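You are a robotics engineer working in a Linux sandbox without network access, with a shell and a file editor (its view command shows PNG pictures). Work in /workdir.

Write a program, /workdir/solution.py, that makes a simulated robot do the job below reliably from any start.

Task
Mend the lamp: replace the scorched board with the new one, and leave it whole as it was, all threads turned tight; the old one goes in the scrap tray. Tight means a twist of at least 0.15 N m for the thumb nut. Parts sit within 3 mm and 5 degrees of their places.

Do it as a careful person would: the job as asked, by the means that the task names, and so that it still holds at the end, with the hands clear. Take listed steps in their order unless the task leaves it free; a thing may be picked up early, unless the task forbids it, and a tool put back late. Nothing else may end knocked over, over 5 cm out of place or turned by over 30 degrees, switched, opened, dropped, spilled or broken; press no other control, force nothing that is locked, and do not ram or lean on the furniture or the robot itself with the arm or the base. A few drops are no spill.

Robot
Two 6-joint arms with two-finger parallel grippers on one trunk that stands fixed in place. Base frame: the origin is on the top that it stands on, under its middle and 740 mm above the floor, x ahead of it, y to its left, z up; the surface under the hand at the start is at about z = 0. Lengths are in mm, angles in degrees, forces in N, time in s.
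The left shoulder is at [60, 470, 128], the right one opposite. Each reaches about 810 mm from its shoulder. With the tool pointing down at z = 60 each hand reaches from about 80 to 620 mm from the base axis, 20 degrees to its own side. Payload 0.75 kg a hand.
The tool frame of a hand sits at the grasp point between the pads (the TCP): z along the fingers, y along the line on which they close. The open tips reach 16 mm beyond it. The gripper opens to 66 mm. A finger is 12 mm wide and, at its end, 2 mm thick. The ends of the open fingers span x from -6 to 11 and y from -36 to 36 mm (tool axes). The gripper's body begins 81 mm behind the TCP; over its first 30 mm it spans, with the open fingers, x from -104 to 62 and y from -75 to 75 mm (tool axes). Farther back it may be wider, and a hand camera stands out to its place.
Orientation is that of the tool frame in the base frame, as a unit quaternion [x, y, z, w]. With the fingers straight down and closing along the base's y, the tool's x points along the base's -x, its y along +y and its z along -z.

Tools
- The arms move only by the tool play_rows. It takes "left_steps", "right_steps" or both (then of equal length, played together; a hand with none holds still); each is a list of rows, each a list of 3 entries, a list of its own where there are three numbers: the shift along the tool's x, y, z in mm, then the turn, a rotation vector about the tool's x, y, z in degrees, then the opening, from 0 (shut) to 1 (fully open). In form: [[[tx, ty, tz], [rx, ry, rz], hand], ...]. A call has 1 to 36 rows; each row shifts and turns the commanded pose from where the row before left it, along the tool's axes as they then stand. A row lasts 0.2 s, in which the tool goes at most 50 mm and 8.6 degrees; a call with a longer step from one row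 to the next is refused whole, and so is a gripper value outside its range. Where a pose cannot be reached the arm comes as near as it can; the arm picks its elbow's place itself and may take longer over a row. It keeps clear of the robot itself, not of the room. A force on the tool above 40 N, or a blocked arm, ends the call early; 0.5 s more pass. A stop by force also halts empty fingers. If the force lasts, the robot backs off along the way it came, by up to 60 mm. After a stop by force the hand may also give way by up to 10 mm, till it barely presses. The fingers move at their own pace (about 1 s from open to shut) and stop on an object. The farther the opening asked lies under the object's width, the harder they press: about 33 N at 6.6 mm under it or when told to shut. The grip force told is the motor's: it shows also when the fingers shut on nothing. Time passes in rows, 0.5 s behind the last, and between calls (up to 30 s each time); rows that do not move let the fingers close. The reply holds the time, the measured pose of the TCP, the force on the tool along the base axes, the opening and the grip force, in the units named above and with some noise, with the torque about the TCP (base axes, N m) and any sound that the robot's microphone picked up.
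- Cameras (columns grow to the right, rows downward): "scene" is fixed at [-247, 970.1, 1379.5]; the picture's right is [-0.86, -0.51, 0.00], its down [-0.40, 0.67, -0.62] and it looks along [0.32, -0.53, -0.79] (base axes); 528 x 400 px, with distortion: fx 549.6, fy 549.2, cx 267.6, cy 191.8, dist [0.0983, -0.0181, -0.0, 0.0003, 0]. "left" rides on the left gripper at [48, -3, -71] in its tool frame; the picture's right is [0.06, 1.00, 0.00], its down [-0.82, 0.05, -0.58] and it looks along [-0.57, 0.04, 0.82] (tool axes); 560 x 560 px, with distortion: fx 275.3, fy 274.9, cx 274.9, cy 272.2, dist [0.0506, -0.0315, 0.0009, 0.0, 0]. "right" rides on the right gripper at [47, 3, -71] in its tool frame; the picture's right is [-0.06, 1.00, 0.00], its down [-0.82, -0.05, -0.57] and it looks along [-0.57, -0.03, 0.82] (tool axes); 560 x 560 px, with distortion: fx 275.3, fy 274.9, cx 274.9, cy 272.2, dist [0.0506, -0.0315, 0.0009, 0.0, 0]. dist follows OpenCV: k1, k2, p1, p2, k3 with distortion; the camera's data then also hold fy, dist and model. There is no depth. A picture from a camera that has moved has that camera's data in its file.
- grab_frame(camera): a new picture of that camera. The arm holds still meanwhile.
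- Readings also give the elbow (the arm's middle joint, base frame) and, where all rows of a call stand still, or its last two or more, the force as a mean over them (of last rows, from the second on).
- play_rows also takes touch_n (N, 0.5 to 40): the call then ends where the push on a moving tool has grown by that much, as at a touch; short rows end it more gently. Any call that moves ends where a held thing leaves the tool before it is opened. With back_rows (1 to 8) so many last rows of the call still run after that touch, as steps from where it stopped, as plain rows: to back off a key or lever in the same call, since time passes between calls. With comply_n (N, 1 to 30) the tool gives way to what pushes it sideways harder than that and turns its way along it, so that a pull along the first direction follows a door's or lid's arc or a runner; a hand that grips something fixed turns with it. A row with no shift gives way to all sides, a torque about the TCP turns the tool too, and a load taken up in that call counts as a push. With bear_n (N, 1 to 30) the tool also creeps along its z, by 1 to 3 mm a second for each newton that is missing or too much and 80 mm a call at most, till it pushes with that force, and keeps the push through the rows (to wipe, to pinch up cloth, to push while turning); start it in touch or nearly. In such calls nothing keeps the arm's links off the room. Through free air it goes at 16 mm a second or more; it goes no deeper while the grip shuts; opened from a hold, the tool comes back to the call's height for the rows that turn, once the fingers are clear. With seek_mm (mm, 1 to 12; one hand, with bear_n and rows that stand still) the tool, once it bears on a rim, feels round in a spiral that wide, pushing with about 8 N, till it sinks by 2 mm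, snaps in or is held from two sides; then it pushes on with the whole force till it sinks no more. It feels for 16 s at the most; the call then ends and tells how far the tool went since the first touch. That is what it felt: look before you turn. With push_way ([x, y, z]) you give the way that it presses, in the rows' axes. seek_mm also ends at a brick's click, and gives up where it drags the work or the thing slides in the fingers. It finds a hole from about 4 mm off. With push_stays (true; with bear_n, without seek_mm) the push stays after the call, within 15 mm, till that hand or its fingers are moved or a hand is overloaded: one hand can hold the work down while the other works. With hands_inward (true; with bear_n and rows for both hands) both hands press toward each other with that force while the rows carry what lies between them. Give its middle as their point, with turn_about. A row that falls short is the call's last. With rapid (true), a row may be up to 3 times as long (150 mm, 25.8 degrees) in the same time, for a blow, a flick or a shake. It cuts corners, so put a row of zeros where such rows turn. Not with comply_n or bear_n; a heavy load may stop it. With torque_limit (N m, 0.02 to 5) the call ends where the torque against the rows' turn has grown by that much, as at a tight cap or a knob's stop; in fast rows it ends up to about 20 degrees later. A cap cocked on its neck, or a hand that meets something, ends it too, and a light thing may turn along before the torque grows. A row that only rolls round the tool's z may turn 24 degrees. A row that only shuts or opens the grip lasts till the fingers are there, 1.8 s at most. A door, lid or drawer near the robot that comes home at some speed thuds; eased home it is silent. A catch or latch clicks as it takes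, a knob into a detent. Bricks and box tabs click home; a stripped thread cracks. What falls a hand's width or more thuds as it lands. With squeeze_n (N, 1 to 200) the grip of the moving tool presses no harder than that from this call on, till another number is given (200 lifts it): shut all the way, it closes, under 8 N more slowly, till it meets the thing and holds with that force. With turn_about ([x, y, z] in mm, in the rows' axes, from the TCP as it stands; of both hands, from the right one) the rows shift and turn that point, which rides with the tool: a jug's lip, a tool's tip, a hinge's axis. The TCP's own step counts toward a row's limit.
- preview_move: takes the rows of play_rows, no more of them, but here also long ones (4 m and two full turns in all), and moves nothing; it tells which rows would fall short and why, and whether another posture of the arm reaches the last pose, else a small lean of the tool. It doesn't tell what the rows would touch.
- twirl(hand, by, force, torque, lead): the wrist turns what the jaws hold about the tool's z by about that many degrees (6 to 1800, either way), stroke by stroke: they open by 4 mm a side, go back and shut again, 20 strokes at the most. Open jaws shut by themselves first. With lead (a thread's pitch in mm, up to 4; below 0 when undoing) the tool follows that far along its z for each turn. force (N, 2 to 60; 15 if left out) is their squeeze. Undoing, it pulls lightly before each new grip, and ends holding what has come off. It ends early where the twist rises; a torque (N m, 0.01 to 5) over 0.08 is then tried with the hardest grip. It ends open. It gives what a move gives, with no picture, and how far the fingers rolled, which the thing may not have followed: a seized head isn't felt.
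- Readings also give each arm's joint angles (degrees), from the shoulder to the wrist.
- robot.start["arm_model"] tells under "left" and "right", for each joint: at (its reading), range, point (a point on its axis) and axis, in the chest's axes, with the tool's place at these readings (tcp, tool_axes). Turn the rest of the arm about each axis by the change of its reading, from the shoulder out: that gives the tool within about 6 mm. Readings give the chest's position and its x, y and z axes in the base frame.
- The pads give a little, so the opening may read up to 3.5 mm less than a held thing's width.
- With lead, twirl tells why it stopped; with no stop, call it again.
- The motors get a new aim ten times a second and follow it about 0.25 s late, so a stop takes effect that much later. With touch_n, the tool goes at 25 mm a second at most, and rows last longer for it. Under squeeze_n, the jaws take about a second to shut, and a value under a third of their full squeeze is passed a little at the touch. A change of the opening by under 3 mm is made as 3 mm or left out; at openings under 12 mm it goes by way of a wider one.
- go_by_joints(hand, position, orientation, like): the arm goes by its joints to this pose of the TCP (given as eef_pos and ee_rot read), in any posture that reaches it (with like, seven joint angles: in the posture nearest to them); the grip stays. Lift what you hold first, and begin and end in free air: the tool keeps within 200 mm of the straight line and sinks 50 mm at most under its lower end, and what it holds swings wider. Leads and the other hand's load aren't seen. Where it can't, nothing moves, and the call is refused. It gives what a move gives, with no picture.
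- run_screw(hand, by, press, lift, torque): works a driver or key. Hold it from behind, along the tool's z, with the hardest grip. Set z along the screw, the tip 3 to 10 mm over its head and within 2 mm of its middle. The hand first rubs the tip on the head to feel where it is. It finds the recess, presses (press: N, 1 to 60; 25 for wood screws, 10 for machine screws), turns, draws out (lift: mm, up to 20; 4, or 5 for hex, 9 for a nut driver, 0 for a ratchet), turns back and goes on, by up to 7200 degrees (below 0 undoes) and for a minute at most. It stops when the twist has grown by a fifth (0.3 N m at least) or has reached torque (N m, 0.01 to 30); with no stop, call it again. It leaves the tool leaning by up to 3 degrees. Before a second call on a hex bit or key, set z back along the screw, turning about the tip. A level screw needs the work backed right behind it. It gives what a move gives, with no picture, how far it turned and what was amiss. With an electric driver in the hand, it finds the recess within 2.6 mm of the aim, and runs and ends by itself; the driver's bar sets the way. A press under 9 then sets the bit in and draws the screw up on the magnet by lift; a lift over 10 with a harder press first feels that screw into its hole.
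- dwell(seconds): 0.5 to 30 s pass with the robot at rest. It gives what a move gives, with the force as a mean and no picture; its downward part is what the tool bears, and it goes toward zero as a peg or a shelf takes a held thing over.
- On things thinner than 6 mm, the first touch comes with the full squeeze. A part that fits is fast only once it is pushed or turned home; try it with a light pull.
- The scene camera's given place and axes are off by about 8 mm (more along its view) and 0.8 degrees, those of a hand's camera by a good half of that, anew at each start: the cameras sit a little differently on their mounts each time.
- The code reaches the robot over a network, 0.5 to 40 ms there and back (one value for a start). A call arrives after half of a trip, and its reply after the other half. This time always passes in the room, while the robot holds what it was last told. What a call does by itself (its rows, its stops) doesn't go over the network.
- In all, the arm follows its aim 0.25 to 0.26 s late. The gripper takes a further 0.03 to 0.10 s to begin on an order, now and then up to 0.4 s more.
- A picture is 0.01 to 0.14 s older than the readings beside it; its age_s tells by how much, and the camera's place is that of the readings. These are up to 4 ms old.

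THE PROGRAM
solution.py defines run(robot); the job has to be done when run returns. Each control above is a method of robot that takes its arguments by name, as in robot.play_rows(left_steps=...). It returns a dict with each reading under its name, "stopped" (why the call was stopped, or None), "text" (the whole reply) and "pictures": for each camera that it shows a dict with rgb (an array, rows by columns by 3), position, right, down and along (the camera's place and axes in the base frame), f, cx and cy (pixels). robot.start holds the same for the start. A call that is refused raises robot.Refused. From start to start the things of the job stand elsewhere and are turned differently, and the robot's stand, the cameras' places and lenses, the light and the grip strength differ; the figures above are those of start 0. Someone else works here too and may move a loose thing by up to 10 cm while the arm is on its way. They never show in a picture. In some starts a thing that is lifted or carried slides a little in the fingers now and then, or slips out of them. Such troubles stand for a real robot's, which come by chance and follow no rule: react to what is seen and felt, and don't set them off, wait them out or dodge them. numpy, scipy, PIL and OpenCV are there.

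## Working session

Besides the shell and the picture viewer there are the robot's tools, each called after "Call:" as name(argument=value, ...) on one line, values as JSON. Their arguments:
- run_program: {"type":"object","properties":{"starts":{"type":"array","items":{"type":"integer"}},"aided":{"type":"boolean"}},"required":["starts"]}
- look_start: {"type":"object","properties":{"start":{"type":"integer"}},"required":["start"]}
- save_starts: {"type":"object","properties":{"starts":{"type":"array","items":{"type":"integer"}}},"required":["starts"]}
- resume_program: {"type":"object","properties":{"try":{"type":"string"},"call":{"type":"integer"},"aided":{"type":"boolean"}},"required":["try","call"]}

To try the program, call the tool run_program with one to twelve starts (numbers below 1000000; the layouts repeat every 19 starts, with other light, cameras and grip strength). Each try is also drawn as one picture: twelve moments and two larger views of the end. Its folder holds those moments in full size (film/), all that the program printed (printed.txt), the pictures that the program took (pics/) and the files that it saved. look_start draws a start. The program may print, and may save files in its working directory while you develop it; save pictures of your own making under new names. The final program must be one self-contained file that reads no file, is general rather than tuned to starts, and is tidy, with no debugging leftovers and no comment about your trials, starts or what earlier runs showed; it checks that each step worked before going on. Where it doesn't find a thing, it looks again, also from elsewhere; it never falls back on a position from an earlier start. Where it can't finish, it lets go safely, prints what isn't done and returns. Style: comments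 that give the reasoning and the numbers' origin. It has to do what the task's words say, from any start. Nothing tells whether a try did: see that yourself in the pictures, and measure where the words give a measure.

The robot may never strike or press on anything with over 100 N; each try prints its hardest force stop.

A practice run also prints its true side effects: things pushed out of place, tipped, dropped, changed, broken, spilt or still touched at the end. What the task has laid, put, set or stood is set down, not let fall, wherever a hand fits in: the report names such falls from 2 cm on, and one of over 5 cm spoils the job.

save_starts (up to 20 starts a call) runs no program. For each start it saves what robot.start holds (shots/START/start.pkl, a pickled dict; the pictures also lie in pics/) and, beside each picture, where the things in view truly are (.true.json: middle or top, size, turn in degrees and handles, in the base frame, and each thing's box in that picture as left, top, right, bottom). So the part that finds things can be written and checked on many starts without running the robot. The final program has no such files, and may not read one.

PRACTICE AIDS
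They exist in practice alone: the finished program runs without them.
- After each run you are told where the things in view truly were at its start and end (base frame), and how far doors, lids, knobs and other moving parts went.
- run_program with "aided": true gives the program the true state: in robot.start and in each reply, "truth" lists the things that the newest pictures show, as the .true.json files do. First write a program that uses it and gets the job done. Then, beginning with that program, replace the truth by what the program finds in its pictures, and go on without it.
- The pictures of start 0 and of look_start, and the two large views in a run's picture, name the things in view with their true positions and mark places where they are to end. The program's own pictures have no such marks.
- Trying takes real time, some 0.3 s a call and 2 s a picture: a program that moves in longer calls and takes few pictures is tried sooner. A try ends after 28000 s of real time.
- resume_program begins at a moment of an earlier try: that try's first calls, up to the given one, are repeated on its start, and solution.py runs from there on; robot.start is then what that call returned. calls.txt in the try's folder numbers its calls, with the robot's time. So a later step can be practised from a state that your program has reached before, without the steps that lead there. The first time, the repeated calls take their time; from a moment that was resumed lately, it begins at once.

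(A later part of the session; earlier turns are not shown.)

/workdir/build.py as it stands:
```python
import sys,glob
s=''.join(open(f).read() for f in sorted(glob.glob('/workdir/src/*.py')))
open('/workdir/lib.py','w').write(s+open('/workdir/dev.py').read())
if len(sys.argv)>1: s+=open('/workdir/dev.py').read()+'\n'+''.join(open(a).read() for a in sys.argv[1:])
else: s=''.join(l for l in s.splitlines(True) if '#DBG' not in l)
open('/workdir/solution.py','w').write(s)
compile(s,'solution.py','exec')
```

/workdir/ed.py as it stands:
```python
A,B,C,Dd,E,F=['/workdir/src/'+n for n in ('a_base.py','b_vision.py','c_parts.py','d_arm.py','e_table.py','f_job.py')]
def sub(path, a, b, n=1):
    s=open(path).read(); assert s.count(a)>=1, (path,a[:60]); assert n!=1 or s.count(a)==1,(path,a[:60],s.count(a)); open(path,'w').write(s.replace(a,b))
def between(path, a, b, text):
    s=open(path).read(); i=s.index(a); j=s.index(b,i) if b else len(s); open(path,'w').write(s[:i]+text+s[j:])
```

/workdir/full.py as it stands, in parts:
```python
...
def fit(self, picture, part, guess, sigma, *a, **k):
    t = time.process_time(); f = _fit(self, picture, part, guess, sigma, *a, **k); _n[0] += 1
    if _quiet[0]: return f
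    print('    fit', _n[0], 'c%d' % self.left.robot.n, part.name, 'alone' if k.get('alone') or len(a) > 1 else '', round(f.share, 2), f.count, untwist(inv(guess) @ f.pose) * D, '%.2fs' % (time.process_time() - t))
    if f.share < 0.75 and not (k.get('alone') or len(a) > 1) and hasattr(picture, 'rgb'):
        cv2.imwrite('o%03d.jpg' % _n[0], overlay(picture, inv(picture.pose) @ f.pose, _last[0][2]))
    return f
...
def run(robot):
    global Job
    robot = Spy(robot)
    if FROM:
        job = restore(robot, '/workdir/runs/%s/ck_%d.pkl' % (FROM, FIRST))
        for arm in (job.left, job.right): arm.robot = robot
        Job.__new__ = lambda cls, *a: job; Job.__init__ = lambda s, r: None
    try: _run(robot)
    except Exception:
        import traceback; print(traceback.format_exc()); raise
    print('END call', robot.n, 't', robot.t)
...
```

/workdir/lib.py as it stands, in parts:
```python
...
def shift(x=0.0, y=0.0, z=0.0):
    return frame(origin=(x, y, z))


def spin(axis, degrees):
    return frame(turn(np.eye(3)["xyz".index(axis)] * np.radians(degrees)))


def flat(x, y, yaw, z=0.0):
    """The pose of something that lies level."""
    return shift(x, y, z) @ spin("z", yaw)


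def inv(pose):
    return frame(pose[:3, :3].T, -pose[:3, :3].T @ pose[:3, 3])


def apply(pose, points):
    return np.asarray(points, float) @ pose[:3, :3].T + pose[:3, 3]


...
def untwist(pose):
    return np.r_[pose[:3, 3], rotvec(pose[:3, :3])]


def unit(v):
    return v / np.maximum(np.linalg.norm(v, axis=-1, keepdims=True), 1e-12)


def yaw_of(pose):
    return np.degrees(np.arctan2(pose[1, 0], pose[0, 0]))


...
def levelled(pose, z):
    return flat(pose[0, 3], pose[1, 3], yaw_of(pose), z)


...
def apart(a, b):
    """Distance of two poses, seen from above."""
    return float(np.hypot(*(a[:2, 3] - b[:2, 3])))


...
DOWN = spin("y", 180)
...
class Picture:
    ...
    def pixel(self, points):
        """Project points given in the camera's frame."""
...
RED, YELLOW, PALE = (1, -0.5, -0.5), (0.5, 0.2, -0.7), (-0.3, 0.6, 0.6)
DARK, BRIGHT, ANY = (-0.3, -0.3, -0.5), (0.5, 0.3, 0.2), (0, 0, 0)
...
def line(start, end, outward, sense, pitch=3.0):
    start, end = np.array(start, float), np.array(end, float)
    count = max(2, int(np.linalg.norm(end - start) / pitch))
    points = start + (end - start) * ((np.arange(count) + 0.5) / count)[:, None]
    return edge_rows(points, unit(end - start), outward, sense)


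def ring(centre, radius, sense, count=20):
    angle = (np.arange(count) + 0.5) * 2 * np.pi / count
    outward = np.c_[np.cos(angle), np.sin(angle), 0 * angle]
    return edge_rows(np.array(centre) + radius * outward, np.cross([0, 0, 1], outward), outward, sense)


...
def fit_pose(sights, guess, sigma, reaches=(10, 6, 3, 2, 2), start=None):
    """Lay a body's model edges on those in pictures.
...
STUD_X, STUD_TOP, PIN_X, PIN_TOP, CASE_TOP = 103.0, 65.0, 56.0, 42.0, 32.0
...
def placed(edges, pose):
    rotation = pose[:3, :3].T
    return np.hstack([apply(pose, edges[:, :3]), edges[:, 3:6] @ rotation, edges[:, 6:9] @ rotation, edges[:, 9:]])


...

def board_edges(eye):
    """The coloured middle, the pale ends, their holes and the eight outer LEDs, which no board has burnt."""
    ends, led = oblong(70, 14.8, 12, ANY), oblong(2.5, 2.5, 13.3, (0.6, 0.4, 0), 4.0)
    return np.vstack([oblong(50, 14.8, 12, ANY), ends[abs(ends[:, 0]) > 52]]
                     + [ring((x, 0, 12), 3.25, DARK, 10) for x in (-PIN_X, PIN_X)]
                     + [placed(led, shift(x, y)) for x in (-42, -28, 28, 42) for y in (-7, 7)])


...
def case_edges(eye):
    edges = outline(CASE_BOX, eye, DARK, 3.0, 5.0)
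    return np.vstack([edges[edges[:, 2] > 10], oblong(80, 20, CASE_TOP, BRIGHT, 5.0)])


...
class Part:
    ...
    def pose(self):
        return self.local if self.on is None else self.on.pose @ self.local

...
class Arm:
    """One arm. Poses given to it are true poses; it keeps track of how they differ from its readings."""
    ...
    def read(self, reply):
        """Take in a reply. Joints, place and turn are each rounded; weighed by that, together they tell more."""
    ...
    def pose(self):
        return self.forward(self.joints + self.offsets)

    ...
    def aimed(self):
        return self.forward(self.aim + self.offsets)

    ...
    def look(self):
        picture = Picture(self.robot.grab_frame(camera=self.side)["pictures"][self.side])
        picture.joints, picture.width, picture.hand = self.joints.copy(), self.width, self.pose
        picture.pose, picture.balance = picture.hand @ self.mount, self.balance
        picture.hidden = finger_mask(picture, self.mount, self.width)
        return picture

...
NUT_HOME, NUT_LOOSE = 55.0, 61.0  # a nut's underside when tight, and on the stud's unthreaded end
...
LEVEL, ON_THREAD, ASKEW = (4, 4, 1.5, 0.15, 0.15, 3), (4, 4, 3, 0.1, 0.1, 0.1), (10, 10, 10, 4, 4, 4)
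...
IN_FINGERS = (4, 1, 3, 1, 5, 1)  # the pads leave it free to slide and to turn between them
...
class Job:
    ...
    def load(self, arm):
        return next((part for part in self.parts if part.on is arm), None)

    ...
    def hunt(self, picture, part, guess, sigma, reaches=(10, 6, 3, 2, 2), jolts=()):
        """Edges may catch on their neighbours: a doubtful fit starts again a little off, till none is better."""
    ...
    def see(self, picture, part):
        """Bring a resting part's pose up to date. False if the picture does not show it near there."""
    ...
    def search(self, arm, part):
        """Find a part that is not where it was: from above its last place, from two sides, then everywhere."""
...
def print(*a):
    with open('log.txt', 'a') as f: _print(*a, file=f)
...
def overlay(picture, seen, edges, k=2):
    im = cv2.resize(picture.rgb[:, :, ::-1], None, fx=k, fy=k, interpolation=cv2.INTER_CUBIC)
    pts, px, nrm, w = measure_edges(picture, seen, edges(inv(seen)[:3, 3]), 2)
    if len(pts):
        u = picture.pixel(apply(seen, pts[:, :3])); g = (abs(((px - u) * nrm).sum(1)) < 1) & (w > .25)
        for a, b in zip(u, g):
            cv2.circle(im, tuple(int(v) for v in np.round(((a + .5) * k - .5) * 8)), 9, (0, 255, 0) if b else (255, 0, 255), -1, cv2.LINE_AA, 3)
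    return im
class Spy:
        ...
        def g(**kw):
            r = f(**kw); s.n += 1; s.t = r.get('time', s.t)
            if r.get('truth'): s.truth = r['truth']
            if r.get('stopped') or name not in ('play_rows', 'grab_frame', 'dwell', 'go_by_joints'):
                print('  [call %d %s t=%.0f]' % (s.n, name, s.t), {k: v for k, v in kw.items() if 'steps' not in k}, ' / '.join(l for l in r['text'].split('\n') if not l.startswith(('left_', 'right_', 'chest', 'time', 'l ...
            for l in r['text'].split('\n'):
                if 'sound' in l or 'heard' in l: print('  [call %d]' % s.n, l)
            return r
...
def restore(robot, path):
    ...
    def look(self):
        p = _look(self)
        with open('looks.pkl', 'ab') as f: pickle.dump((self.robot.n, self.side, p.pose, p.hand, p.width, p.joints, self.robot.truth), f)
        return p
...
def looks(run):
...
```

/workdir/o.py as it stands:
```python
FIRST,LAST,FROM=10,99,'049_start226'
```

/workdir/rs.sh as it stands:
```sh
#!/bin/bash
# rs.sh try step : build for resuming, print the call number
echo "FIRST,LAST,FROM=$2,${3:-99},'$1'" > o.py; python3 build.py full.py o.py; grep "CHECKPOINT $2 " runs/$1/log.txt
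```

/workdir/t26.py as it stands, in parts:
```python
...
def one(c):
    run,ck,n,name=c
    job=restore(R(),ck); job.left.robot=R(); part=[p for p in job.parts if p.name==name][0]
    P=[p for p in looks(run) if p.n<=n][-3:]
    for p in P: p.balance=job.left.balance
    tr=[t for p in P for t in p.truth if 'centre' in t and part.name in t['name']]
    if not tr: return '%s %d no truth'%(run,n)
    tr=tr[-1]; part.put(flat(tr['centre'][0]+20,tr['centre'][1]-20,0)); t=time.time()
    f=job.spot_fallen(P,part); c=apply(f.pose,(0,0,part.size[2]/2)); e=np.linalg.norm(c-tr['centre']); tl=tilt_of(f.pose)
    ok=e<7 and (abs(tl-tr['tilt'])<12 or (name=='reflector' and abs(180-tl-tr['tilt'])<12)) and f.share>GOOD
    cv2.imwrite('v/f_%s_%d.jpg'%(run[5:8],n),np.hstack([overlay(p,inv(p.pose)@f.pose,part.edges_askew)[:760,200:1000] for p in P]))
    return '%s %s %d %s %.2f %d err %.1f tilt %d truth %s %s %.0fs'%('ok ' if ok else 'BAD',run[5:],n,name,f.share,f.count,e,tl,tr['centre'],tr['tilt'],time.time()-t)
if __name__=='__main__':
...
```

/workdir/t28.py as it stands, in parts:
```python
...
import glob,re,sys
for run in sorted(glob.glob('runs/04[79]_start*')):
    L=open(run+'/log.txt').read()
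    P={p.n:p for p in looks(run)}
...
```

View /workdir/v/a.png

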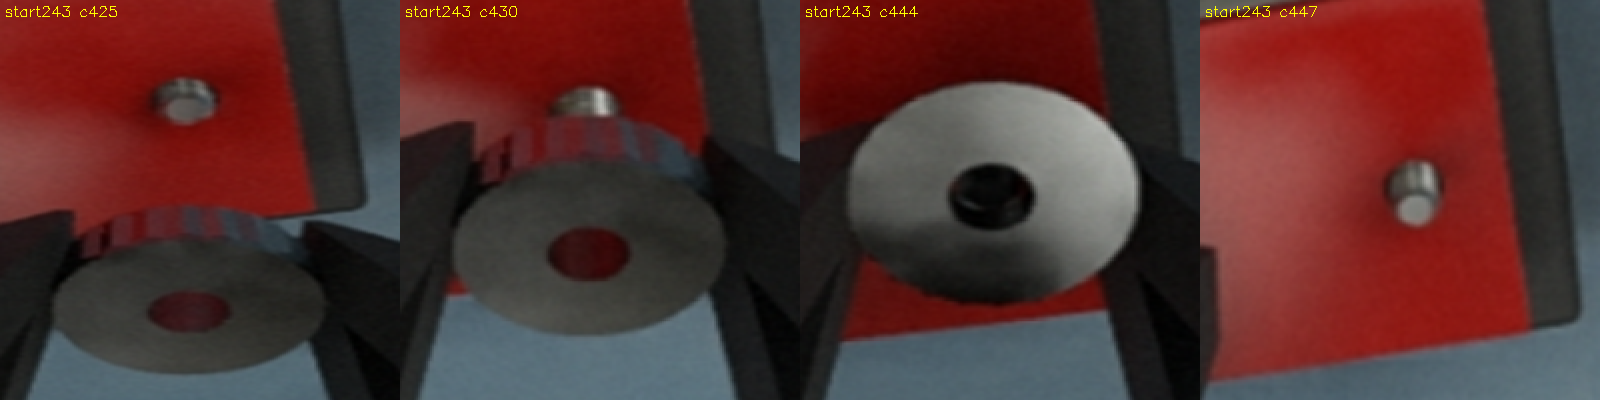

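```bash
cd /workdir; cat > t29.py <<'E'
from lib import *
import glob,re,sys,io,contextlib
class R: pass
def stud_edges(eye):
    return ring((0,0,0),float(sys.argv[1]) if len(sys.argv)>1 else 2.15,ANY,16)
def sides(eye):
    rows=[]
    t=unit(np.cross([0,0,1],eye*[1,1,0]))
    for s in (-1,1): rows.append(line(s*3*t+[0,0,-9],s*3*t+[0,0,-1.2],s*t,(-0.5,0.5,0.5),1.0))
    a=np.linspace(-80,80,9); back=-unit(eye*[1,1,0])
    return np.vstack(rows)
crops=[]
for run in sorted(glob.glob('runs/04[79]_start*')+glob.glob('runs/051_*')):
    L=open(run+'/log.txt').read()
    P=None
    for k in (9,10):
        m=re.search(r'STEP %d .*?fit \d+ c(\d+) lamp case (.*?)lower \w+ nut -1.5 \[(.*?)\] \[(.*?)\]\n(Could)?'%k,L,re.S)
        if not m: continue
        P=P or {p.n:p for p in looks(run)}
        job=restore(R(),run+'/ck_%d.pkl'%k); p=P[int(m[1])]
        nut=job.nuts[k-9]; nut.on=None; nut.local=p.hand@DOWN@shift(z=-18)
        if not job.see(p,job.case): print(run,'not seen'); continue
        tip=job.case.pose@shift((2*k-19)*STUD_X,0,STUD_TOP)
        tip=flat(*tip[:2,3],yaw_of(p.hand@DOWN),tip[2,3])
        f=fit_pose([(p,p.pose,lambda e:np.vstack([stud_edges(e),sides(e)]))],tip,(1.5,1.5,.01,.01,.01,.01),(4,3,2,2))
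        d=untwist(inv(tip)@f.pose)
        print(run[9:],k,'c%s'%m[1],d[:2].round(2),round(f.share,2),f.count,'MISS' if m[5] else '', m[3])
        u=p.pixel(apply(inv(p.pose),tip[:3,3])); x,y=np.round(u).astype(int)
        im=cv2.resize(p.rgb[y-20:y+16,x-18:x+18,::-1],None,fx=5,fy=5,interpolation=cv2.INTER_CUBIC)
        for q in p.pixel(apply(inv(p.pose)@tip,stud_edges(0)[:,:3])): cv2.circle(im,tuple(int(v) for v in (q-[x-18,y-20]+.5)*5),1,(0,255,0),-1)
        cv2.putText(im,'%s %d %s'%(run[14:],k,'MISS' if m[5] else ''),(2,12),0,.45,(0,255,255)); crops.append(im)
while len(crops)%9: crops.append(crops[0]*0)
cv2.imwrite('v/a.png',np.vstack([np.hstack(crops[i:i+9]) for i in range(0,len(crops),9)]))
E
python3 t29.py
```

```text
start210 9 c496 [-0.06  0.37] 0.83 24  -0.66 -0.52
start210 10 c597 [-0.07  0.44] 0.93 20  -0.84 -0.64
start211 9 c464 [-0.2   0.06] 0.84 19  -0.35 -0.34
start211 10 c574 [0.2  0.04] 0.96 26  -0.02 -0.04
start212 9 c437 [0.19 0.07] 0.87 23   0.03 -0.07
start212 10 c545 [-0.15 -0.04] 0.82 20 MISS 3.39 3.16
start213 9 c445 [0.14 0.09] 0.96 26  -0.2  -0.17
start213 10 c544 [-0.06 -0.2 ] 0.79 20  -0.07 -0.07
start214 9 c415 [-0.11  0.07] 0.96 26  -1.2  -0.83
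start215 9 c481 [-0.12  0.06] 0.9 22  -0.47 -0.54
start215 10 c579 [0.38 0.26] 0.81 23  -0.66 -0.49
start216 9 c498 [-0.51  0.37] 0.87 24  -1.02 -0.66
start216 10 c600 [-0.28 -0.2 ] 0.96 26  -1.25 -1.13
start217 9 c426 [-0.06  0.3 ] 0.87 24  -0.82 -0.7 
start217 10 c523 [-0.38  0.26] 0.83 21  0.72 0.85
start218 9 c449 [-0.39  0.43] 0.88 21  -1.16 -1.12
start218 10 c554 [-0.53  0.39] 0.91 19  -0.41 -0.18
start219 9 c428 [-0.06  0.13] 0.88 21  -0.39 -0.41
start219 10 c518 [-0.37 -0.5 ] 0.81 23  -0.38 -0.29
start220 9 c453 [-0.22  0.03] 0.93 23  -0.79 -0.58
start220 10 c554 [-0.49 -0.13] 0.72 20  -0.45 -0.36
start221 9 c441 [-0.26  0.11] 0.96 26  -0.92 -0.9 
start221 10 c531 [-0.03 -0.43] 0.88 20 MISS 3.02 3.24
start222 9 c479 [-0.12 -0.06] 0.96 28  0.18 0.1 
start222 10 c577 [ 0.32 -0.13] 0.91 18  -0.03 -0.18
start223 9 c447 [-0.26  0.13] 0.93 23  -1.08 -0.89
start223 10 c546 [0.34 0.09] 0.87 24  -0.32 -0.23
start224 9 c450 [-0.04  0.17] 0.87 22 MISS 2.86 2.21
start224 10 c564 [ 0.01 -0.12] 0.96 24  -0.3  -0.28
start225 9 c433 [-0.    0.22] 0.83 22  -0.84 -0.66
start225 10 c530 [0.54 0.43] 0.71 16  -0.47 -0.4 
start226 9 c466 [ 0.31 -0.34] 0.91 21  -0.1 -0.1
start226 10 c563 [-0.24 -0.42] 0.86 21 MISS 4.32 4.4 
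start227 9 c435 [-0.19  0.17] 0.96 26  0.26 0.  
start227 10 c538 [-0.27  0.23] 0.93 25  0.17 0.02
start228 9 c604 [-0.8   0.28] 0.93 22  -1.01 -0.83
start228 10 c692 [-0.76 -0.81] 0.87 24 MISS 3.37 3.4 
start229 9 c480 [-0.16  0.23] 0.96 29  -1.   -0.81
start229 10 c574 [-0.31  0.15] 0.7 15  -0.71 -0.4 
start230 9 c483 [-0.14  0.08] 0.96 25  -0.15 -0.25
start230 10 c585 [0.01 0.28] 0.96 26  1.28 1.45
start233 9 c410 [-0.22 -0.03] 0.91 29  -0.24 -0.37
start233 10 c507 [ 0.29 -0.18] 0.91 27  -0.38 -0.42
start237 9 c515 [-0.46  0.34] 0.77 17  -1.1  -0.99
start237 10 c608 [-0.4   0.27] 0.96 18  -0.53 -0.13
start238 9 c441 [-0.21  0.16] 0.9 24  -0.41 -0.41
start238 10 c537 [ 0.44 -0.04] 0.86 22  -0.08 -0.05
start239 9 c440 [-0.38 -0.28] 0.86 14  -1.11 -0.8 
start239 10 c543 [0.43 0.32] 0.8 18  -0.66 -0.45
start240 9 c436 [-0.16  0.08] 0.91 23  -0.46 -0.49
start240 10 c523 [ 0.16 -0.37] 0.96 25  -0.63 -0.58
start241 9 c478 [-0.11  0.16] 0.93 19  -0.35 -0.18
start241 10 c583 [0.33 0.1 ] 0.96 27  -0.09 -0.05
start242 9 c443 [-0.64  0.61] 0.96 26  -1.1  -0.83
start242 10 c553 [-0.02  0.26] 0.83 16  -0.58 -0.4 
start243 9 c425 [-0.93  0.07] 0.91 21  -2.26 -1.71
start244 9 c460 [0.13 0.1 ] 0.96 27 MISS 3.78 3.75
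start244 10 c583 [-0.33 -0.18] 0.88 26  -0.05 -0.06
start245 9 c482 [-0.02  0.12] 0.9 19  0.29 0.6 
start245 10 c579 [ 0.3  -0.03] 0.93 24  -0.43 -0.24
start246 9 c434 [-0.18  0.52] 0.91 22  -0.37 -0.36
start246 10 c540 [ 0.45 -0.21] 0.93 25   0.05 -0.  
start247 9 c447 [-0.04  0.03] 0.93 21  -1.   -0.97
start247 10 c544 [ 0.36 -0.61] 0.91 23  -0.42 -0.43
start248 9 c453 [0.37 0.2 ] 0.96 30  0.06 0.12
start248 10 c557 [-0.18 -0.23] 0.84 24  0.33 0.27
start249 9 c483 [-0.16  0.08] 0.93 24  -1.22 -1.08
start249 10 c591 [ 0.03 -0.25] 0.96 24  -0.1  -0.15
```

View /workdir/v/a.png

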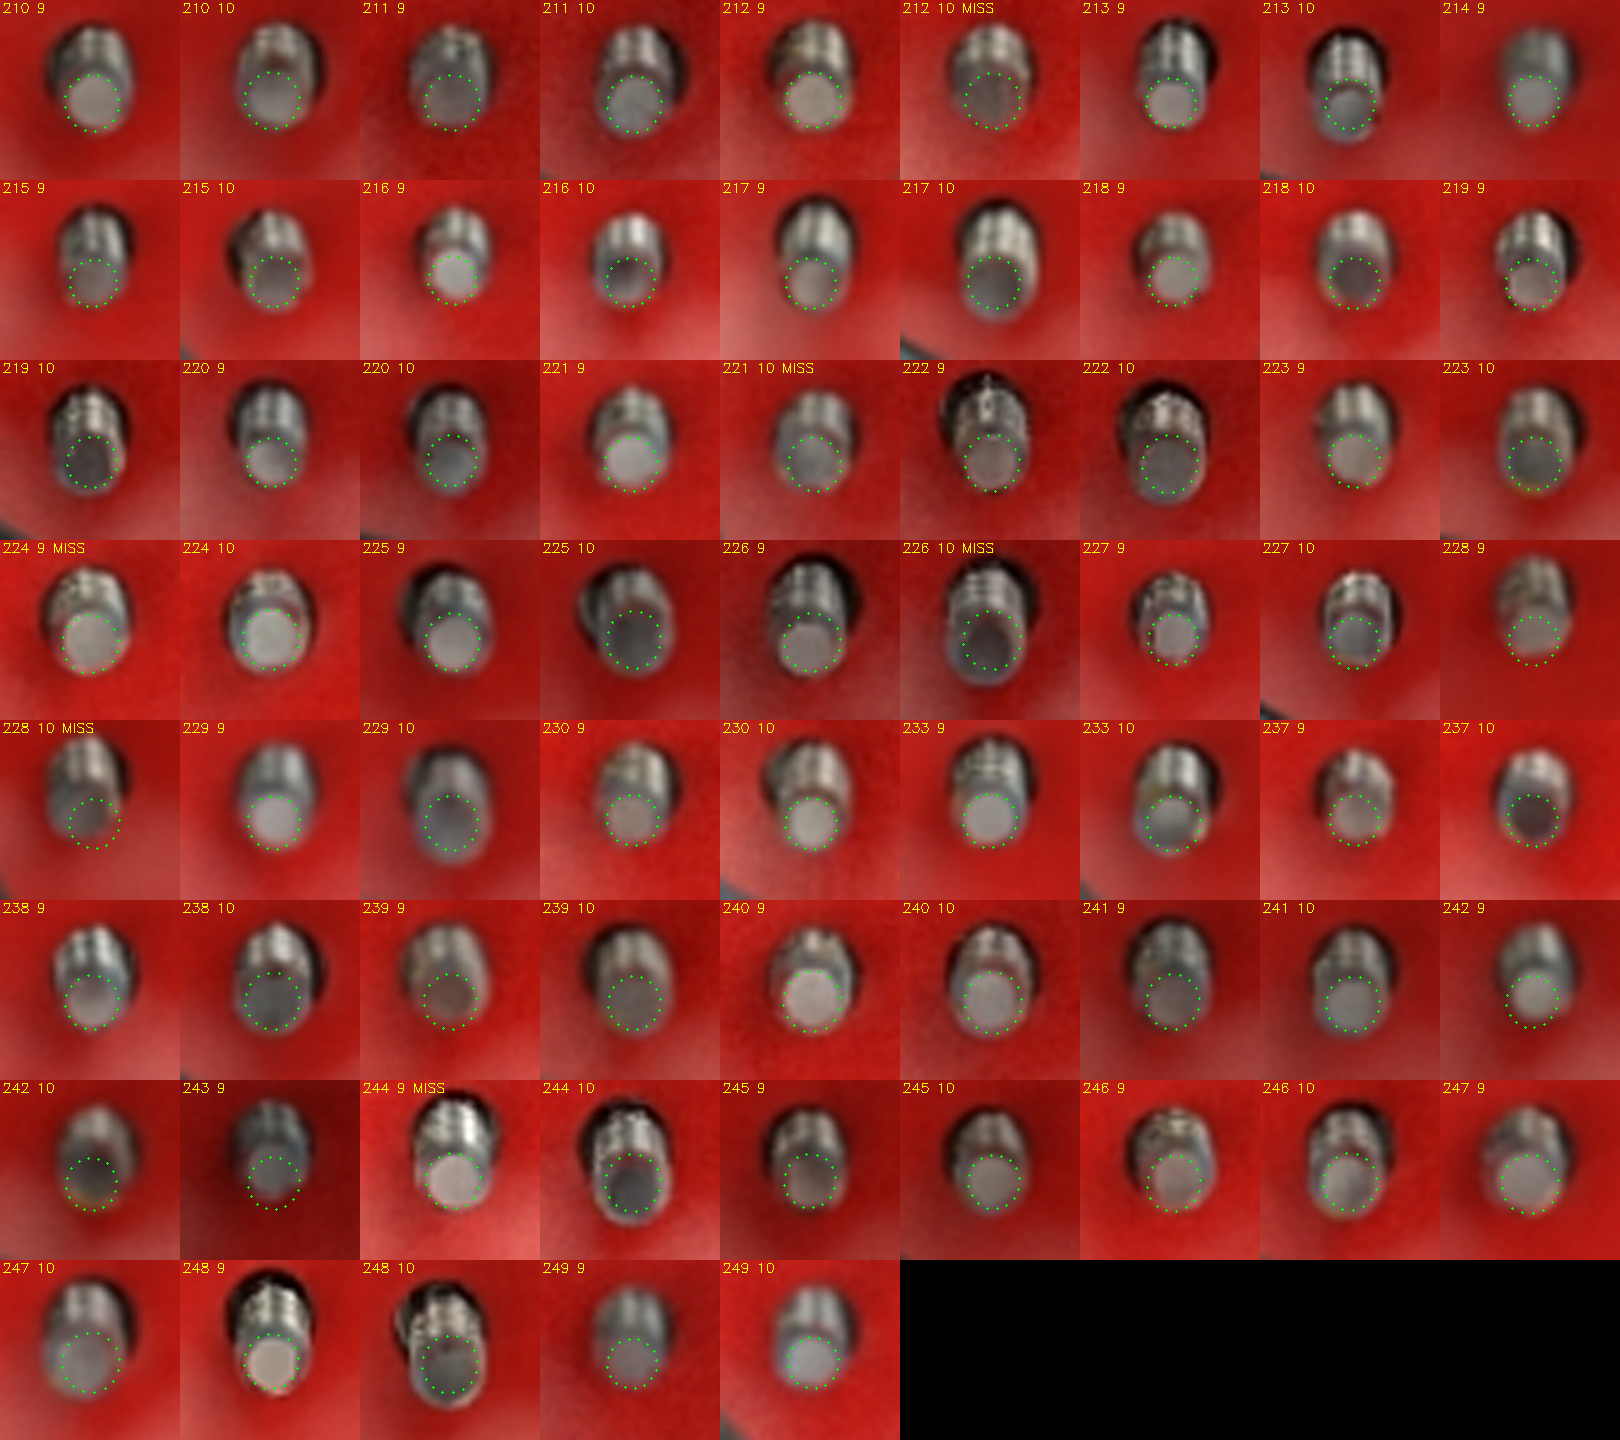

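```bash
cd /workdir; cat > x9.py <<'E'
# log every small move of a nut's insertion
_play = Arm.play; _watch=[None]
def play(self, commands, **o):
    r=_play(self, commands, **o)
    if _watch[0] is not None:
        job,nut=_watch[0]
        if nut.on is self:
            tip=job.case.pose@job.seats[nut]@shift(z=10)
            if apart(tip,nut.pose)<6 and nut.pose[2,3]<75:
                tip=flat(*tip[:2,3],yaw_of(nut.pose),tip[2,3])
                p=self.look(); _quiet[0]=True
                f=max(job.fit(p,nut,nut.pose,(4,1,3,1,30,1),(6,3,2,2),start=nut.pose@shift(z=11)@spin('y',a)@shift(z=-11)) for a in (0,-15,15,-30,30)); _quiet[0]=False
                print('  c%d'%self.robot.n,'hand',untwist(inv(tip)@nut.pose)[:3],'aim',(inv(tip)@self.aimed@nut.local)[:3,3],'seen',untwist(inv(tip)@f.pose)*D,round(f.share,2),self.width,self.reply['left_ft_force'])
    return r
Arm.play=play
_seat=Job.seat
def seat(self,part,*a):
    _watch[0]=(self,part) if part in self.nuts else None
    try: _seat(self,part,*a)
    finally: _watch[0]=None
    raise SystemExit
Job.seat=seat
_run2=run
def run(robot):
    try: _run2(robot)
    except SystemExit: pass
E
./rs.sh 051_start243 9 10; python3 build.py full.py o.py x9.py
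```

```text
CHECKPOINT 9 call 410 t 559.3
```

Call:
resume_program(try="051_start243", call=410)

```text
start 243: the program ran to its end; ended at 597 s after 42 calls; force stops 0; side effects: none; picture: runs/052_start243/film.png
truly, at the start (base frame, mm): lamp case middle [310.0, 136.0, 33.0], turned -119.0 degrees; new board middle [294.0, 376.0, 6.0], turned 120.0 degrees; lamp reflector middle [310.0, 136.0, 41.0], turned -119.0 degrees; lamp lens middle [310.0, 136.0, 57.0], turned -119.0 degrees; thumb nut middle [359.0, 226.0, 63.0], turned -119.0 degrees; thumb nut middle [260.0, 45.0, 63.0], turned -119.0 degrees; scrap tray top [250.0, -208.0, 4.0], turned -110.0 degrees; scrap tray middle [250.0, -208.0, 14.0], turned -110.0 degrees; leaflet middle [583.0, 94.0, 133.0], turned -77.0 degrees
truly, at the end (base frame, mm): lamp case middle [309.0, 136.0, 33.0], turned -119.0 degrees; lamp reflector middle [309.0, 136.0, 41.0], turned -119.0 degrees; lamp lens middle [309.0, 136.0, 58.0], turned -119.0 degrees; thumb nut middle [358.0, 227.0, 69.0], turned 127.0 degrees; thumb nut middle [335.0, 458.0, 8.0], turned -165.0 degrees; scorched board middle [251.0, -209.0, 10.0], turned -110.0 degrees; scrap tray top [250.0, -208.0, 4.0], turned -110.0 degrees; leaflet middle [596.0, 102.0, 133.0], turned -81.0 degrees; scrap tray middle [250.0, -208.0, 14.0], turned -110.0 degrees
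```

```bash
cd /workdir; cat runs/052_start243/log.txt | cut -c1-200 | head -60
```

```text
STEP 9 turn the first nut tight call 410 t 0
CHECKPOINT 9 call 410 t 0
    fit 1 c415 first nut 0.88 41 [-0.08 -0.2  -0.38  0.    0.    0.  ] 0.01s
    fit 8 c417 first nut 0.6 30 [ 0.35  0.19  0.63  0.   -0.   -0.  ] 0.08s
    fit 16 c420 first nut 0.83 25 [-0.18  0.07  0.36 -0.03  0.02 -0.  ] 0.05s
    fit 23 c425 lamp case 0.67 134 [-0.07  1.08  0.05  0.    0.04 -0.06] 0.29s
    fit 24 c425 lamp case alone 0.19 14 [ 0.02 -0.07 -0.    0.    0.    0.  ] 0.01s
    fit 32 c426 first nut 0.81 24 [-0.12 -0.01  0.15  0.03  0.15 -0.  ] 0.05s
  c430 hand [0.99 0.22 4.75] aim [-0. -0.  4.] seen [ 0.92  0.2   4.84  0.02  0.15 -0.  ] 0.82 20.1 [0.6, -0.2, 3.8]
    fit 38 c431 first nut 0.86 26 [-0.08 -0.02  0.07  0.    0.09 -0.  ] 0.01s
  c433 hand [0.8  0.2  4.65] aim [-0.01  0.12  2.92] seen [ 0.72  0.19  4.74  0.02  0.3  -0.  ] 0.82 20.1 [0.9, -1.0, 1.5]
  c435 hand [0.61 0.21 4.5 ] aim [-0.01  0.13  2.91] seen [ 0.54  0.21  4.58  0.01  0.36 -0.  ] 0.77 20.1 [1.4, -2.0, 1.5]
  c437 hand [0.19 0.28 1.42] aim [-0.01  0.16  2.9 ] seen [ 0.16  0.28  1.45  0.07 -0.    0.  ] 0.86 20.1 [3.1, -2.1, -0.2]
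  c439 hand [ 0.24 -0.05  2.6 ] aim [-0.03  0.26  2.95] seen [ 0.18 -0.05  2.68  0.03 -0.13  0.  ] 0.82 20.1 [5.4, -5.6, -2.5]
  c441 hand [ 0.85  0.35 -0.15] aim [-0.22 -0.09 -0.35] seen [ 0.75  0.35 -0.01  0.07  0.2   0.  ] 0.86 20.1 [-3.3, 3.2, 3.0]
  c443 hand [ 0.9   0.35 -0.24] aim [ 0.    0.   -0.84] seen [ 0.8   0.35 -0.1   0.08  0.22  0.  ] 0.78 20.1 [-1.4, 1.0, 4.2]
  c445 hand [-0.13 -0.07 -0.34] aim [ 0.   -0.   -0.24] seen [-0.09 -0.05 -0.35  0.08  0.4  -0.  ] 0.84 20.1 [4.8, -3.9, 0.2]
  c447 hand [-1.42 -0.07 -4.39] aim [-0.  -0.  -5.5] seen [-1.34 -0.08 -4.34 -0.22  0.01  0.  ] 0.87 20.1 [-0.5, 0.1, 11.8]
    fit 79 c448 first nut 0.87 26 [-0.17 -0.02  0.27 -0.04 -0.08 -0.  ] 0.01s
lower first nut -1.5 [-0.06 -0.17] [ 1.19 -1.05  0.11 -0.1  -0.41 -0.07]
  c450 hand [-0.27 -0.17 -5.27] aim [-0.17 -0.02 -5.23] seen [-1.12 -0.25 -4.7  -0.2  -0.16  0.  ] 0.91 38.0 [1.4, -1.7, 0.6]
    fit 85 c452 lamp case 0.9 154 [-0.21  0.22 -0.17  0.04  0.01  0.55] 0.04s
    fit 86 c452 lamp case alone 0.83 19 [ 0.   -0.02 -0.    0.   -0.   -0.03] 0.01s
    fit 87 c452 first nut 0.96 44 [-0.44 -0.08 -0.38  0.   -0.    0.  ] 0.01s
```

```bash
cd /workdir; python3 - <<'E'
from ed import *
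sub(C,'''def board_edges(eye):''','''def stud_edges(eye):
    """A stud's upper end, 6 mm across, against the lens: its sides, and the far rim at the foot of its chamfer."""
    across = unit(np.cross([0, 0, 1], eye))
    rim = ring((0, 0, -0.85), 3.0, PALE, 28)
    return np.vstack([rim[rim[:, :2] @ eye[:2] < 0]] + [line(side - [0, 0, 5], side - [0, 0, 1], side, PALE, 1.0)
                                                        for side in (-3 * across, 3 * across)])


def board_edges(eye):''')
s=open('t29.py').read()
s=s.replace('def stud_edges(eye):','def top(eye):').replace("f=fit_pose([(p,p.pose,lambda e:np.vstack([stud_edges(e),sides(e)]))],tip,(1.5,1.5,.01,.01,.01,.01),(4,3,2,2))","f0=fit_pose([(p,p.pose,lambda e:np.vstack([top(e),sides(e)]))],tip,(1.5,1.5,.01,.01,.01,.01),(4,3,2,2)); f=fit_pose([(p,p.pose,stud_edges)],tip,(1.5,1.5,.01,.01,.01,.01),(6,3,2,2)); ALL.append(np.r_[untwist(inv(tip)@f.pose)[:2],untwist(inv(f0.pose)@f.pose)[:2],f.share,f.count])")
s=s.replace("print(run[9:],k","0 and print(run[9:],k").replace("@tip,stud_edges(0)[:,:3])","@f.pose,stud_edges(apply(inv(f.pose),p.pose[:3,3]))[:,:3])").replace('crops=[]','crops=[];ALL=[]')
s+="\nALL=np.array(ALL);print(ALL.mean(0),ALL.std(0),ALL.min(0),ALL.max(0),sep='\\n')\n"
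open('t29.py','w').write(s)
E
python3 build.py full.py; python3 t29.py; python3 -c "
import cv2; im=cv2.imread('v/a.png'); cv2.imwrite('v/a.png',im[540:1260])"
cat > t30.py <<'E'
from lib import *
class R: pass
run='runs/051_start243'; P={p.n:p for p in looks(run)}
job=restore(R(),run+'/ck_9.pkl'); nut=job.nuts[0]
for n in (420,430,444):
  p=P[n]; nut.on=None; g=nut.local=p.hand@DOWN@shift(z=-18)
  for a in (0,-15,15,-30,30):
    for z in (0,4):
      f=job.fit(p,nut,g,IN_FINGERS,(6,3,2,2),start=g@shift(z=11+z)@spin('y',a)@shift(z=-11))
      print(n,a,z,round(f.share,2),f.count,untwist(inv(g)@f.pose)*D)
E
python3 t30.py
```

```text
[-0.52 -0.02 -0.43 -0.07  0.91 20.34]
[0.48 0.23 0.45 0.13 0.06 2.04]
[-1.58 -0.91 -0.93 -0.4   0.69 13.  ]
[ 0.68  0.35  0.92  0.33  0.94 22.  ]
420 0 0 0.64 20 [-0.56  0.05  0.16 -0.03  0.24 -0.  ]
420 0 4 0.64 20 [-0.55  0.05  0.14 -0.03  0.24 -0.  ]
420 -15 0 0.64 20 [-0.57  0.05  0.16 -0.03  0.26 -0.  ]
420 -15 4 0.64 20 [-0.56  0.05  0.15 -0.03  0.25 -0.  ]
420 15 0 0.64 20 [-0.57  0.05  0.16 -0.03  0.27 -0.  ]
420 15 4 0.64 20 [-0.54  0.05  0.13 -0.03  0.23 -0.  ]
420 -30 0 0.64 20 [-0.57  0.05  0.16 -0.04  0.24 -0.  ]
420 -30 4 0.64 20 [-0.56  0.05  0.15 -0.03  0.26 -0.  ]
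420 30 0 0.64 20 [-0.57  0.05  0.16 -0.03  0.28 -0.  ]
420 30 4 0.66 21 [-0.56  0.05  0.14 -0.03  0.27 -0.  ]
430 0 0 0.81 26 [-0.54  0.04  0.24 -0.03 -0.11 -0.  ]
430 0 4 0.81 26 [-0.56  0.03  0.26 -0.02 -0.11 -0.  ]
430 -15 0 0.81 26 [-0.56  0.04  0.26 -0.02 -0.11 -0.  ]
430 -15 4 0.81 26 [-0.53  0.04  0.23 -0.03 -0.14 -0.  ]
430 15 0 0.81 26 [-0.52  0.04  0.22 -0.03 -0.13 -0.  ]
430 15 4 0.81 26 [-0.56  0.03  0.26 -0.03 -0.1  -0.  ]
430 -30 0 0.81 26 [-0.53  0.03  0.23 -0.02 -0.14 -0.  ]
430 -30 4 0.81 26 [-0.53  0.03  0.22 -0.03 -0.12 -0.  ]
430 30 0 0.81 26 [-0.55  0.04  0.24 -0.03 -0.09 -0.  ]
430 30 4 0.81 26 [-0.53  0.04  0.23 -0.02 -0.14 -0.  ]
444 0 0 0.13 6 [-0.49  0.41 -0.25 -0.08  1.13 -0.  ]
444 0 4 0.12 3 [ 1.97  0.1   1.31 -0.03 -0.01  0.  ]
444 -15 0 0.13 6 [-0.36  0.27 -0.41 -0.04  1.17  0.  ]
444 -15 4 0.13 6 [-0.31  0.22 -0.43 -0.05  1.06  0.  ]
444 15 0 0.16 2 [-1.24  0.07 -0.4  -0.01 -0.26 -0.  ]
444 15 4 0.12 3 [ 1.96  0.12  1.35 -0.04 -0.05 -0.  ]
444 -30 0 0.16 3 [-1.5  -0.02 -0.67  0.01 -0.27 -0.  ]
444 -30 4 0.13 3 [-0.28  0.28 -0.05 -0.06  0.43  0.  ]
444 30 0 0.22 7 [-0.41  0.38 -0.15 -0.08  0.86  0.  ]
444 30 4 0.14 6 [-0.43  0.36 -0.32 -0.07  1.15 -0.  ]
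```

View /workdir/v/a.png

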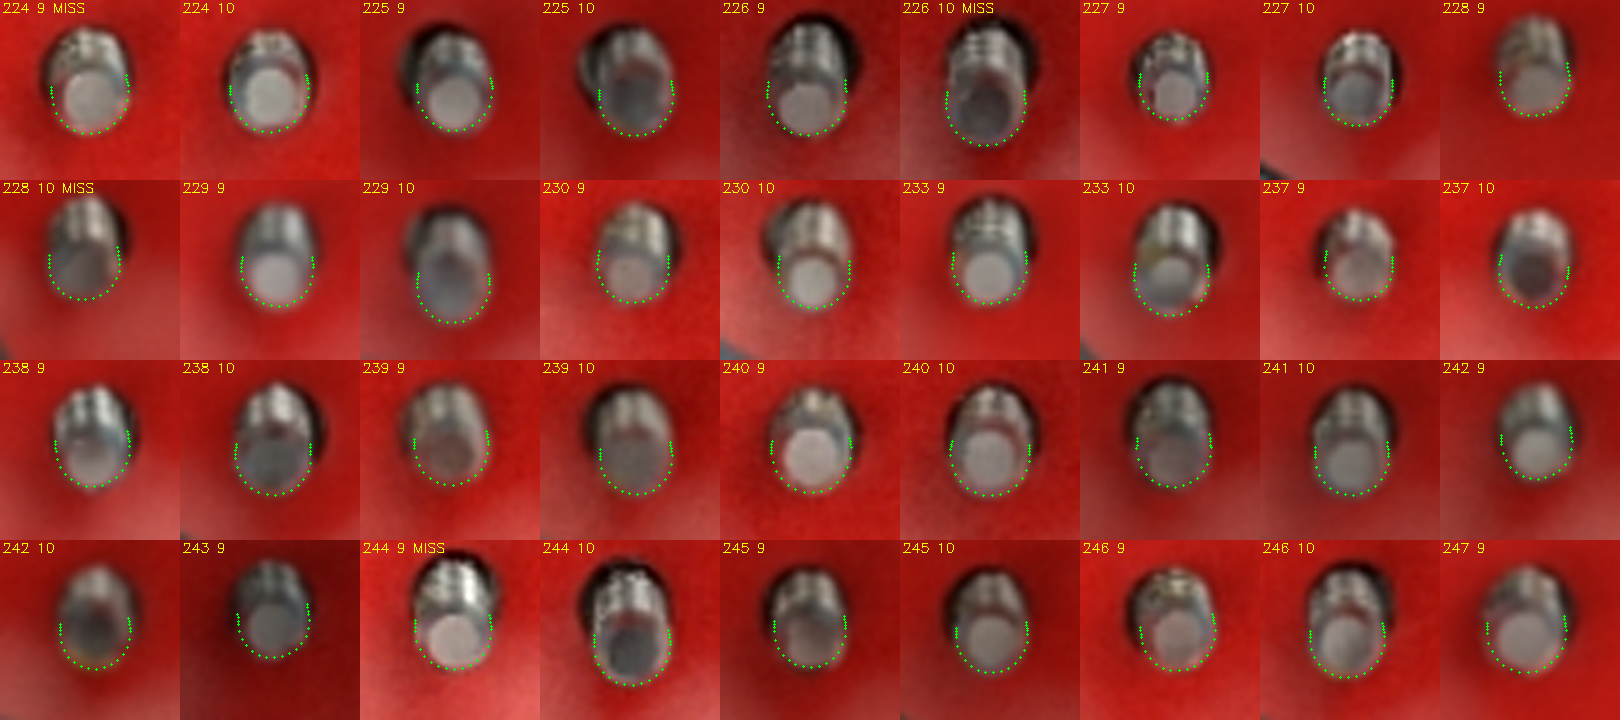

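```bash
cd /workdir; cat > t31.py <<'E'
from lib import *
import lib,glob,re,sys,os
class R: pass
if not os.path.exists('peeks.pkl'):
  S=[]
  for run in sorted(glob.glob('runs/04[79]_start*')+glob.glob('runs/051_*')):
    L=open(run+'/log.txt').read(); P=None
    for k in (9,10):
        m=re.search(r'STEP %d .*?fit \d+ c(\d+) lamp case (.*?)lower \w+ nut -1.5 [^\n]*\n(Could)?.*?fit \d+ c(\d+) lamp case alone[^\n]*\n +fit \d+ c\d+ \w+ nut (\S+)'%k,L,re.S)
        if not m or float(m[5])<.8: continue
        P=P or {p.n:p for p in looks(run)}
        S.append((run,k,P[int(m[1])],P[int(m[4])],bool(m[3])))
  pickle.dump(S,open('peeks.pkl','wb'))
S=pickle.load(open('peeks.pkl','rb'))
def top(eye,n=16): return ring((0,0,0),2.15,ANY,n)
def sides(eye):
    a=unit(np.cross([0,0,1],eye)); return np.vstack([line(s-[0,0,7],s-[0,0,1],s,PALE,1.0) for s in (-3*a,3*a)])
E={}
for run,k,p,q,miss in S:
    job=restore(R(),run+'/ck_%d.pkl'%k); nut=job.nuts[k-9]; nut.on=None; nut.local=p.hand@DOWN@shift(z=-18)
    case=job.case; T=shift((2*k-19)*STUD_X,0,STUD_TOP)
    f=job.hunt(p,case,case.pose,LEVEL); V={'all':f.pose}
    V['now']=job.fit(p,case,f.pose,(0.5,0.5,0.1,0.1,0.1,0.2),(2,2),alone=True).pose
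    V['wide']=job.fit(p,case,f.pose,(0.7,0.7,0.1,0.1,0.1,0.4),(4,3,2,2),alone=True).pose
    for b in ('now','wide'):
        V['ring_'+b]=fit_pose([(p,p.pose,lambda e:np.vstack([top(e),sides(e)]))],V[b]@T,(1,1,.01,.01,.01,.01),(3,2,2)).pose@inv(T)
    case.edges=lambda e:np.vstack([case_edges(e),placed(np.vstack([top(e,24),sides(e-T[:3,3])]),T)])
    V['both']=job.fit(p,case,f.pose,(0.7,0.7,0.1,0.1,0.1,0.4),(4,3,2,2),alone=True).pose
    g=levelled(V['wide']@T,f.pose[2,3]+NUT_LOOSE); g=flat(*g[:2,3],yaw_of(p.hand@DOWN),g[2,3])
    nut.local=g; t=job.hunt(q,nut,g,ON_THREAD).pose
    for n,v in V.items(): E.setdefault(n,[]).append(np.r_[(inv(t)@v@T)[:2,3]])
    E.setdefault('z',[]).append([t[2,3]-g[2,3],0])
for n,e in E.items():
    e=np.array(e); r=np.linalg.norm(e-e.mean(0),axis=1); print(n,e.mean(0),e.std(0),np.sort(r)[-6:])
E
python3 t31.py
```

```text
all [0.29 0.05] [0.97 0.85] [1.53 1.82 3.04 3.26 3.77 4.38]
now [0.15 0.05] [0.8  0.71] [1.23 1.32 2.86 3.35 3.97 4.09]
wide [0.15 0.05] [0.78 0.72] [1.2  1.33 2.96 3.36 3.97 4.11]
ring_now [0.08 0.07] [0.82 0.71] [1.39 1.51 3.27 3.75 3.98 4.05]
ring_wide [0.09 0.07] [0.81 0.71] [1.38 1.49 3.27 3.67 3.97 4.04]
both [0.14 0.05] [0.8  0.72] [1.16 1.36 3.31 3.91 3.99 4.07]
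z [-0.2  0. ] [0.48 0.  ] [0.82 0.86 1.03 1.09 1.24 1.8 ]
```

```bash
cd /workdir; cat >> t31.py <<'E'
e=np.array(E['wide']); ok=np.linalg.norm(e,axis=1)<2
for (run,k,p,q,miss),v in zip(S,e):
    if np.linalg.norm(v)>0.9: print(run,k,p.n,q.n,miss,v)
ok&=~np.array([s[4] for s in S])
for n,e in E.items():
    e=np.array(e)[ok]; r=np.linalg.norm(e-e.mean(0),axis=1); print(n,e.mean(0),e.std(0),np.sort(r)[-6:])
E
python3 t31.py | tail -n +8
```

```text
runs/047_start212 10 545 574 True [-1.96  3.58]
runs/047_start213 10 544 559 False [-0.95  0.52]
runs/047_start214 9 415 434 False [1.05 0.15]
runs/047_start216 10 600 615 False [0.96 0.4 ]
runs/047_start218 10 554 572 False [ 1.06 -0.38]
runs/047_start221 10 531 562 True [-0.63 -1.03]
runs/049_start224 9 450 470 True [4.   1.01]
runs/049_start228 9 604 617 False [1.33 0.23]
runs/049_start228 10 692 715 True [-2.24 -1.71]
runs/049_start237 9 515 527 False [ 1.18 -0.56]
runs/051_start242 10 553 571 False [ 1.08 -0.28]
runs/051_start244 9 460 488 True [-0.14 -3.29]
runs/051_start248 10 557 582 False [-0.97  0.15]
runs/051_start249 9 483 499 False [0.81 0.47]
all [0.32 0.06] [0.74 0.61] [1.43 1.43 1.49 1.5  1.57 1.8 ]
now [0.19 0.08] [0.51 0.31] [0.99 1.09 1.15 1.17 1.21 1.23]
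wide [0.19 0.08] [0.48 0.31] [0.98 1.03 1.15 1.15 1.18 1.22]
ring_now [0.12 0.12] [0.5  0.23] [0.87 0.98 1.11 1.25 1.26 1.44]
ring_wide [0.13 0.12] [0.5  0.23] [0.88 0.97 1.11 1.21 1.26 1.42]
both [0.19 0.09] [0.45 0.26] [0.84 0.86 0.97 1.12 1.13 1.15]
z [-0.24  0.  ] [0.41 0.  ] [0.76 0.8  0.82 0.87 1.14 1.29]
```

```bash
cd /workdir; cat > t30.py <<'E'
from lib import *
class R: pass
run='runs/051_start243'; P={p.n:p for p in looks(run)}
job=restore(R(),run+'/ck_9.pkl'); nut=job.nuts[0]
p=P[444]; nut.on=None; g=nut.local=p.hand@DOWN@shift(z=-18)
res=[]
for a in (0,-15,15,-30,30,-45,45):
  for z in (0,4,8):
   for x in (-4,0,4):
      f=job.fit(p,nut,g,(15,1,10,1,40,1),(10,6,3,2,2),start=g@shift(x,0,11+z)@spin('y',a)@shift(z=-11))
      res.append((f,a,z,x))
for f,a,z,x in sorted(res,key=lambda r:r[0])[-8:]: print(a,z,x,round(f.share,2),f.count,untwist(inv(g@shift(z=11))@f.pose@shift(z=11))*D)
cv2.imwrite('v/a.png',overlay(p,inv(p.pose)@f.pose,nut_edges,4)[700:1300,850:1450])
E
python3 t30.py
```

```text
-30 4 -4 0.41 12 [ -5.52  -0.05   0.69  -0.01 -13.52   0.  ]
45 0 4 0.41 13 [ 9.27 -0.12 -7.26 -0.04 44.94 -0.  ]
-45 0 -4 0.48 12 [-3.47  0.16 -1.97  0.03 -4.57 -0.  ]
0 0 -4 0.9 28 [ -6.55  -0.43   2.38   0.15 -20.88  -0.  ]
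-15 0 -4 0.9 28 [ -6.57  -0.43   2.39   0.15 -20.77  -0.  ]
-30 0 -4 0.9 28 [ -6.55  -0.43   2.37   0.15 -20.82  -0.  ]
-45 0 0 0.9 28 [ -6.56  -0.43   2.39   0.15 -20.78  -0.  ]
-45 4 -4 0.9 28 [ -6.55  -0.43   2.38   0.15 -20.91  -0.  ]
```

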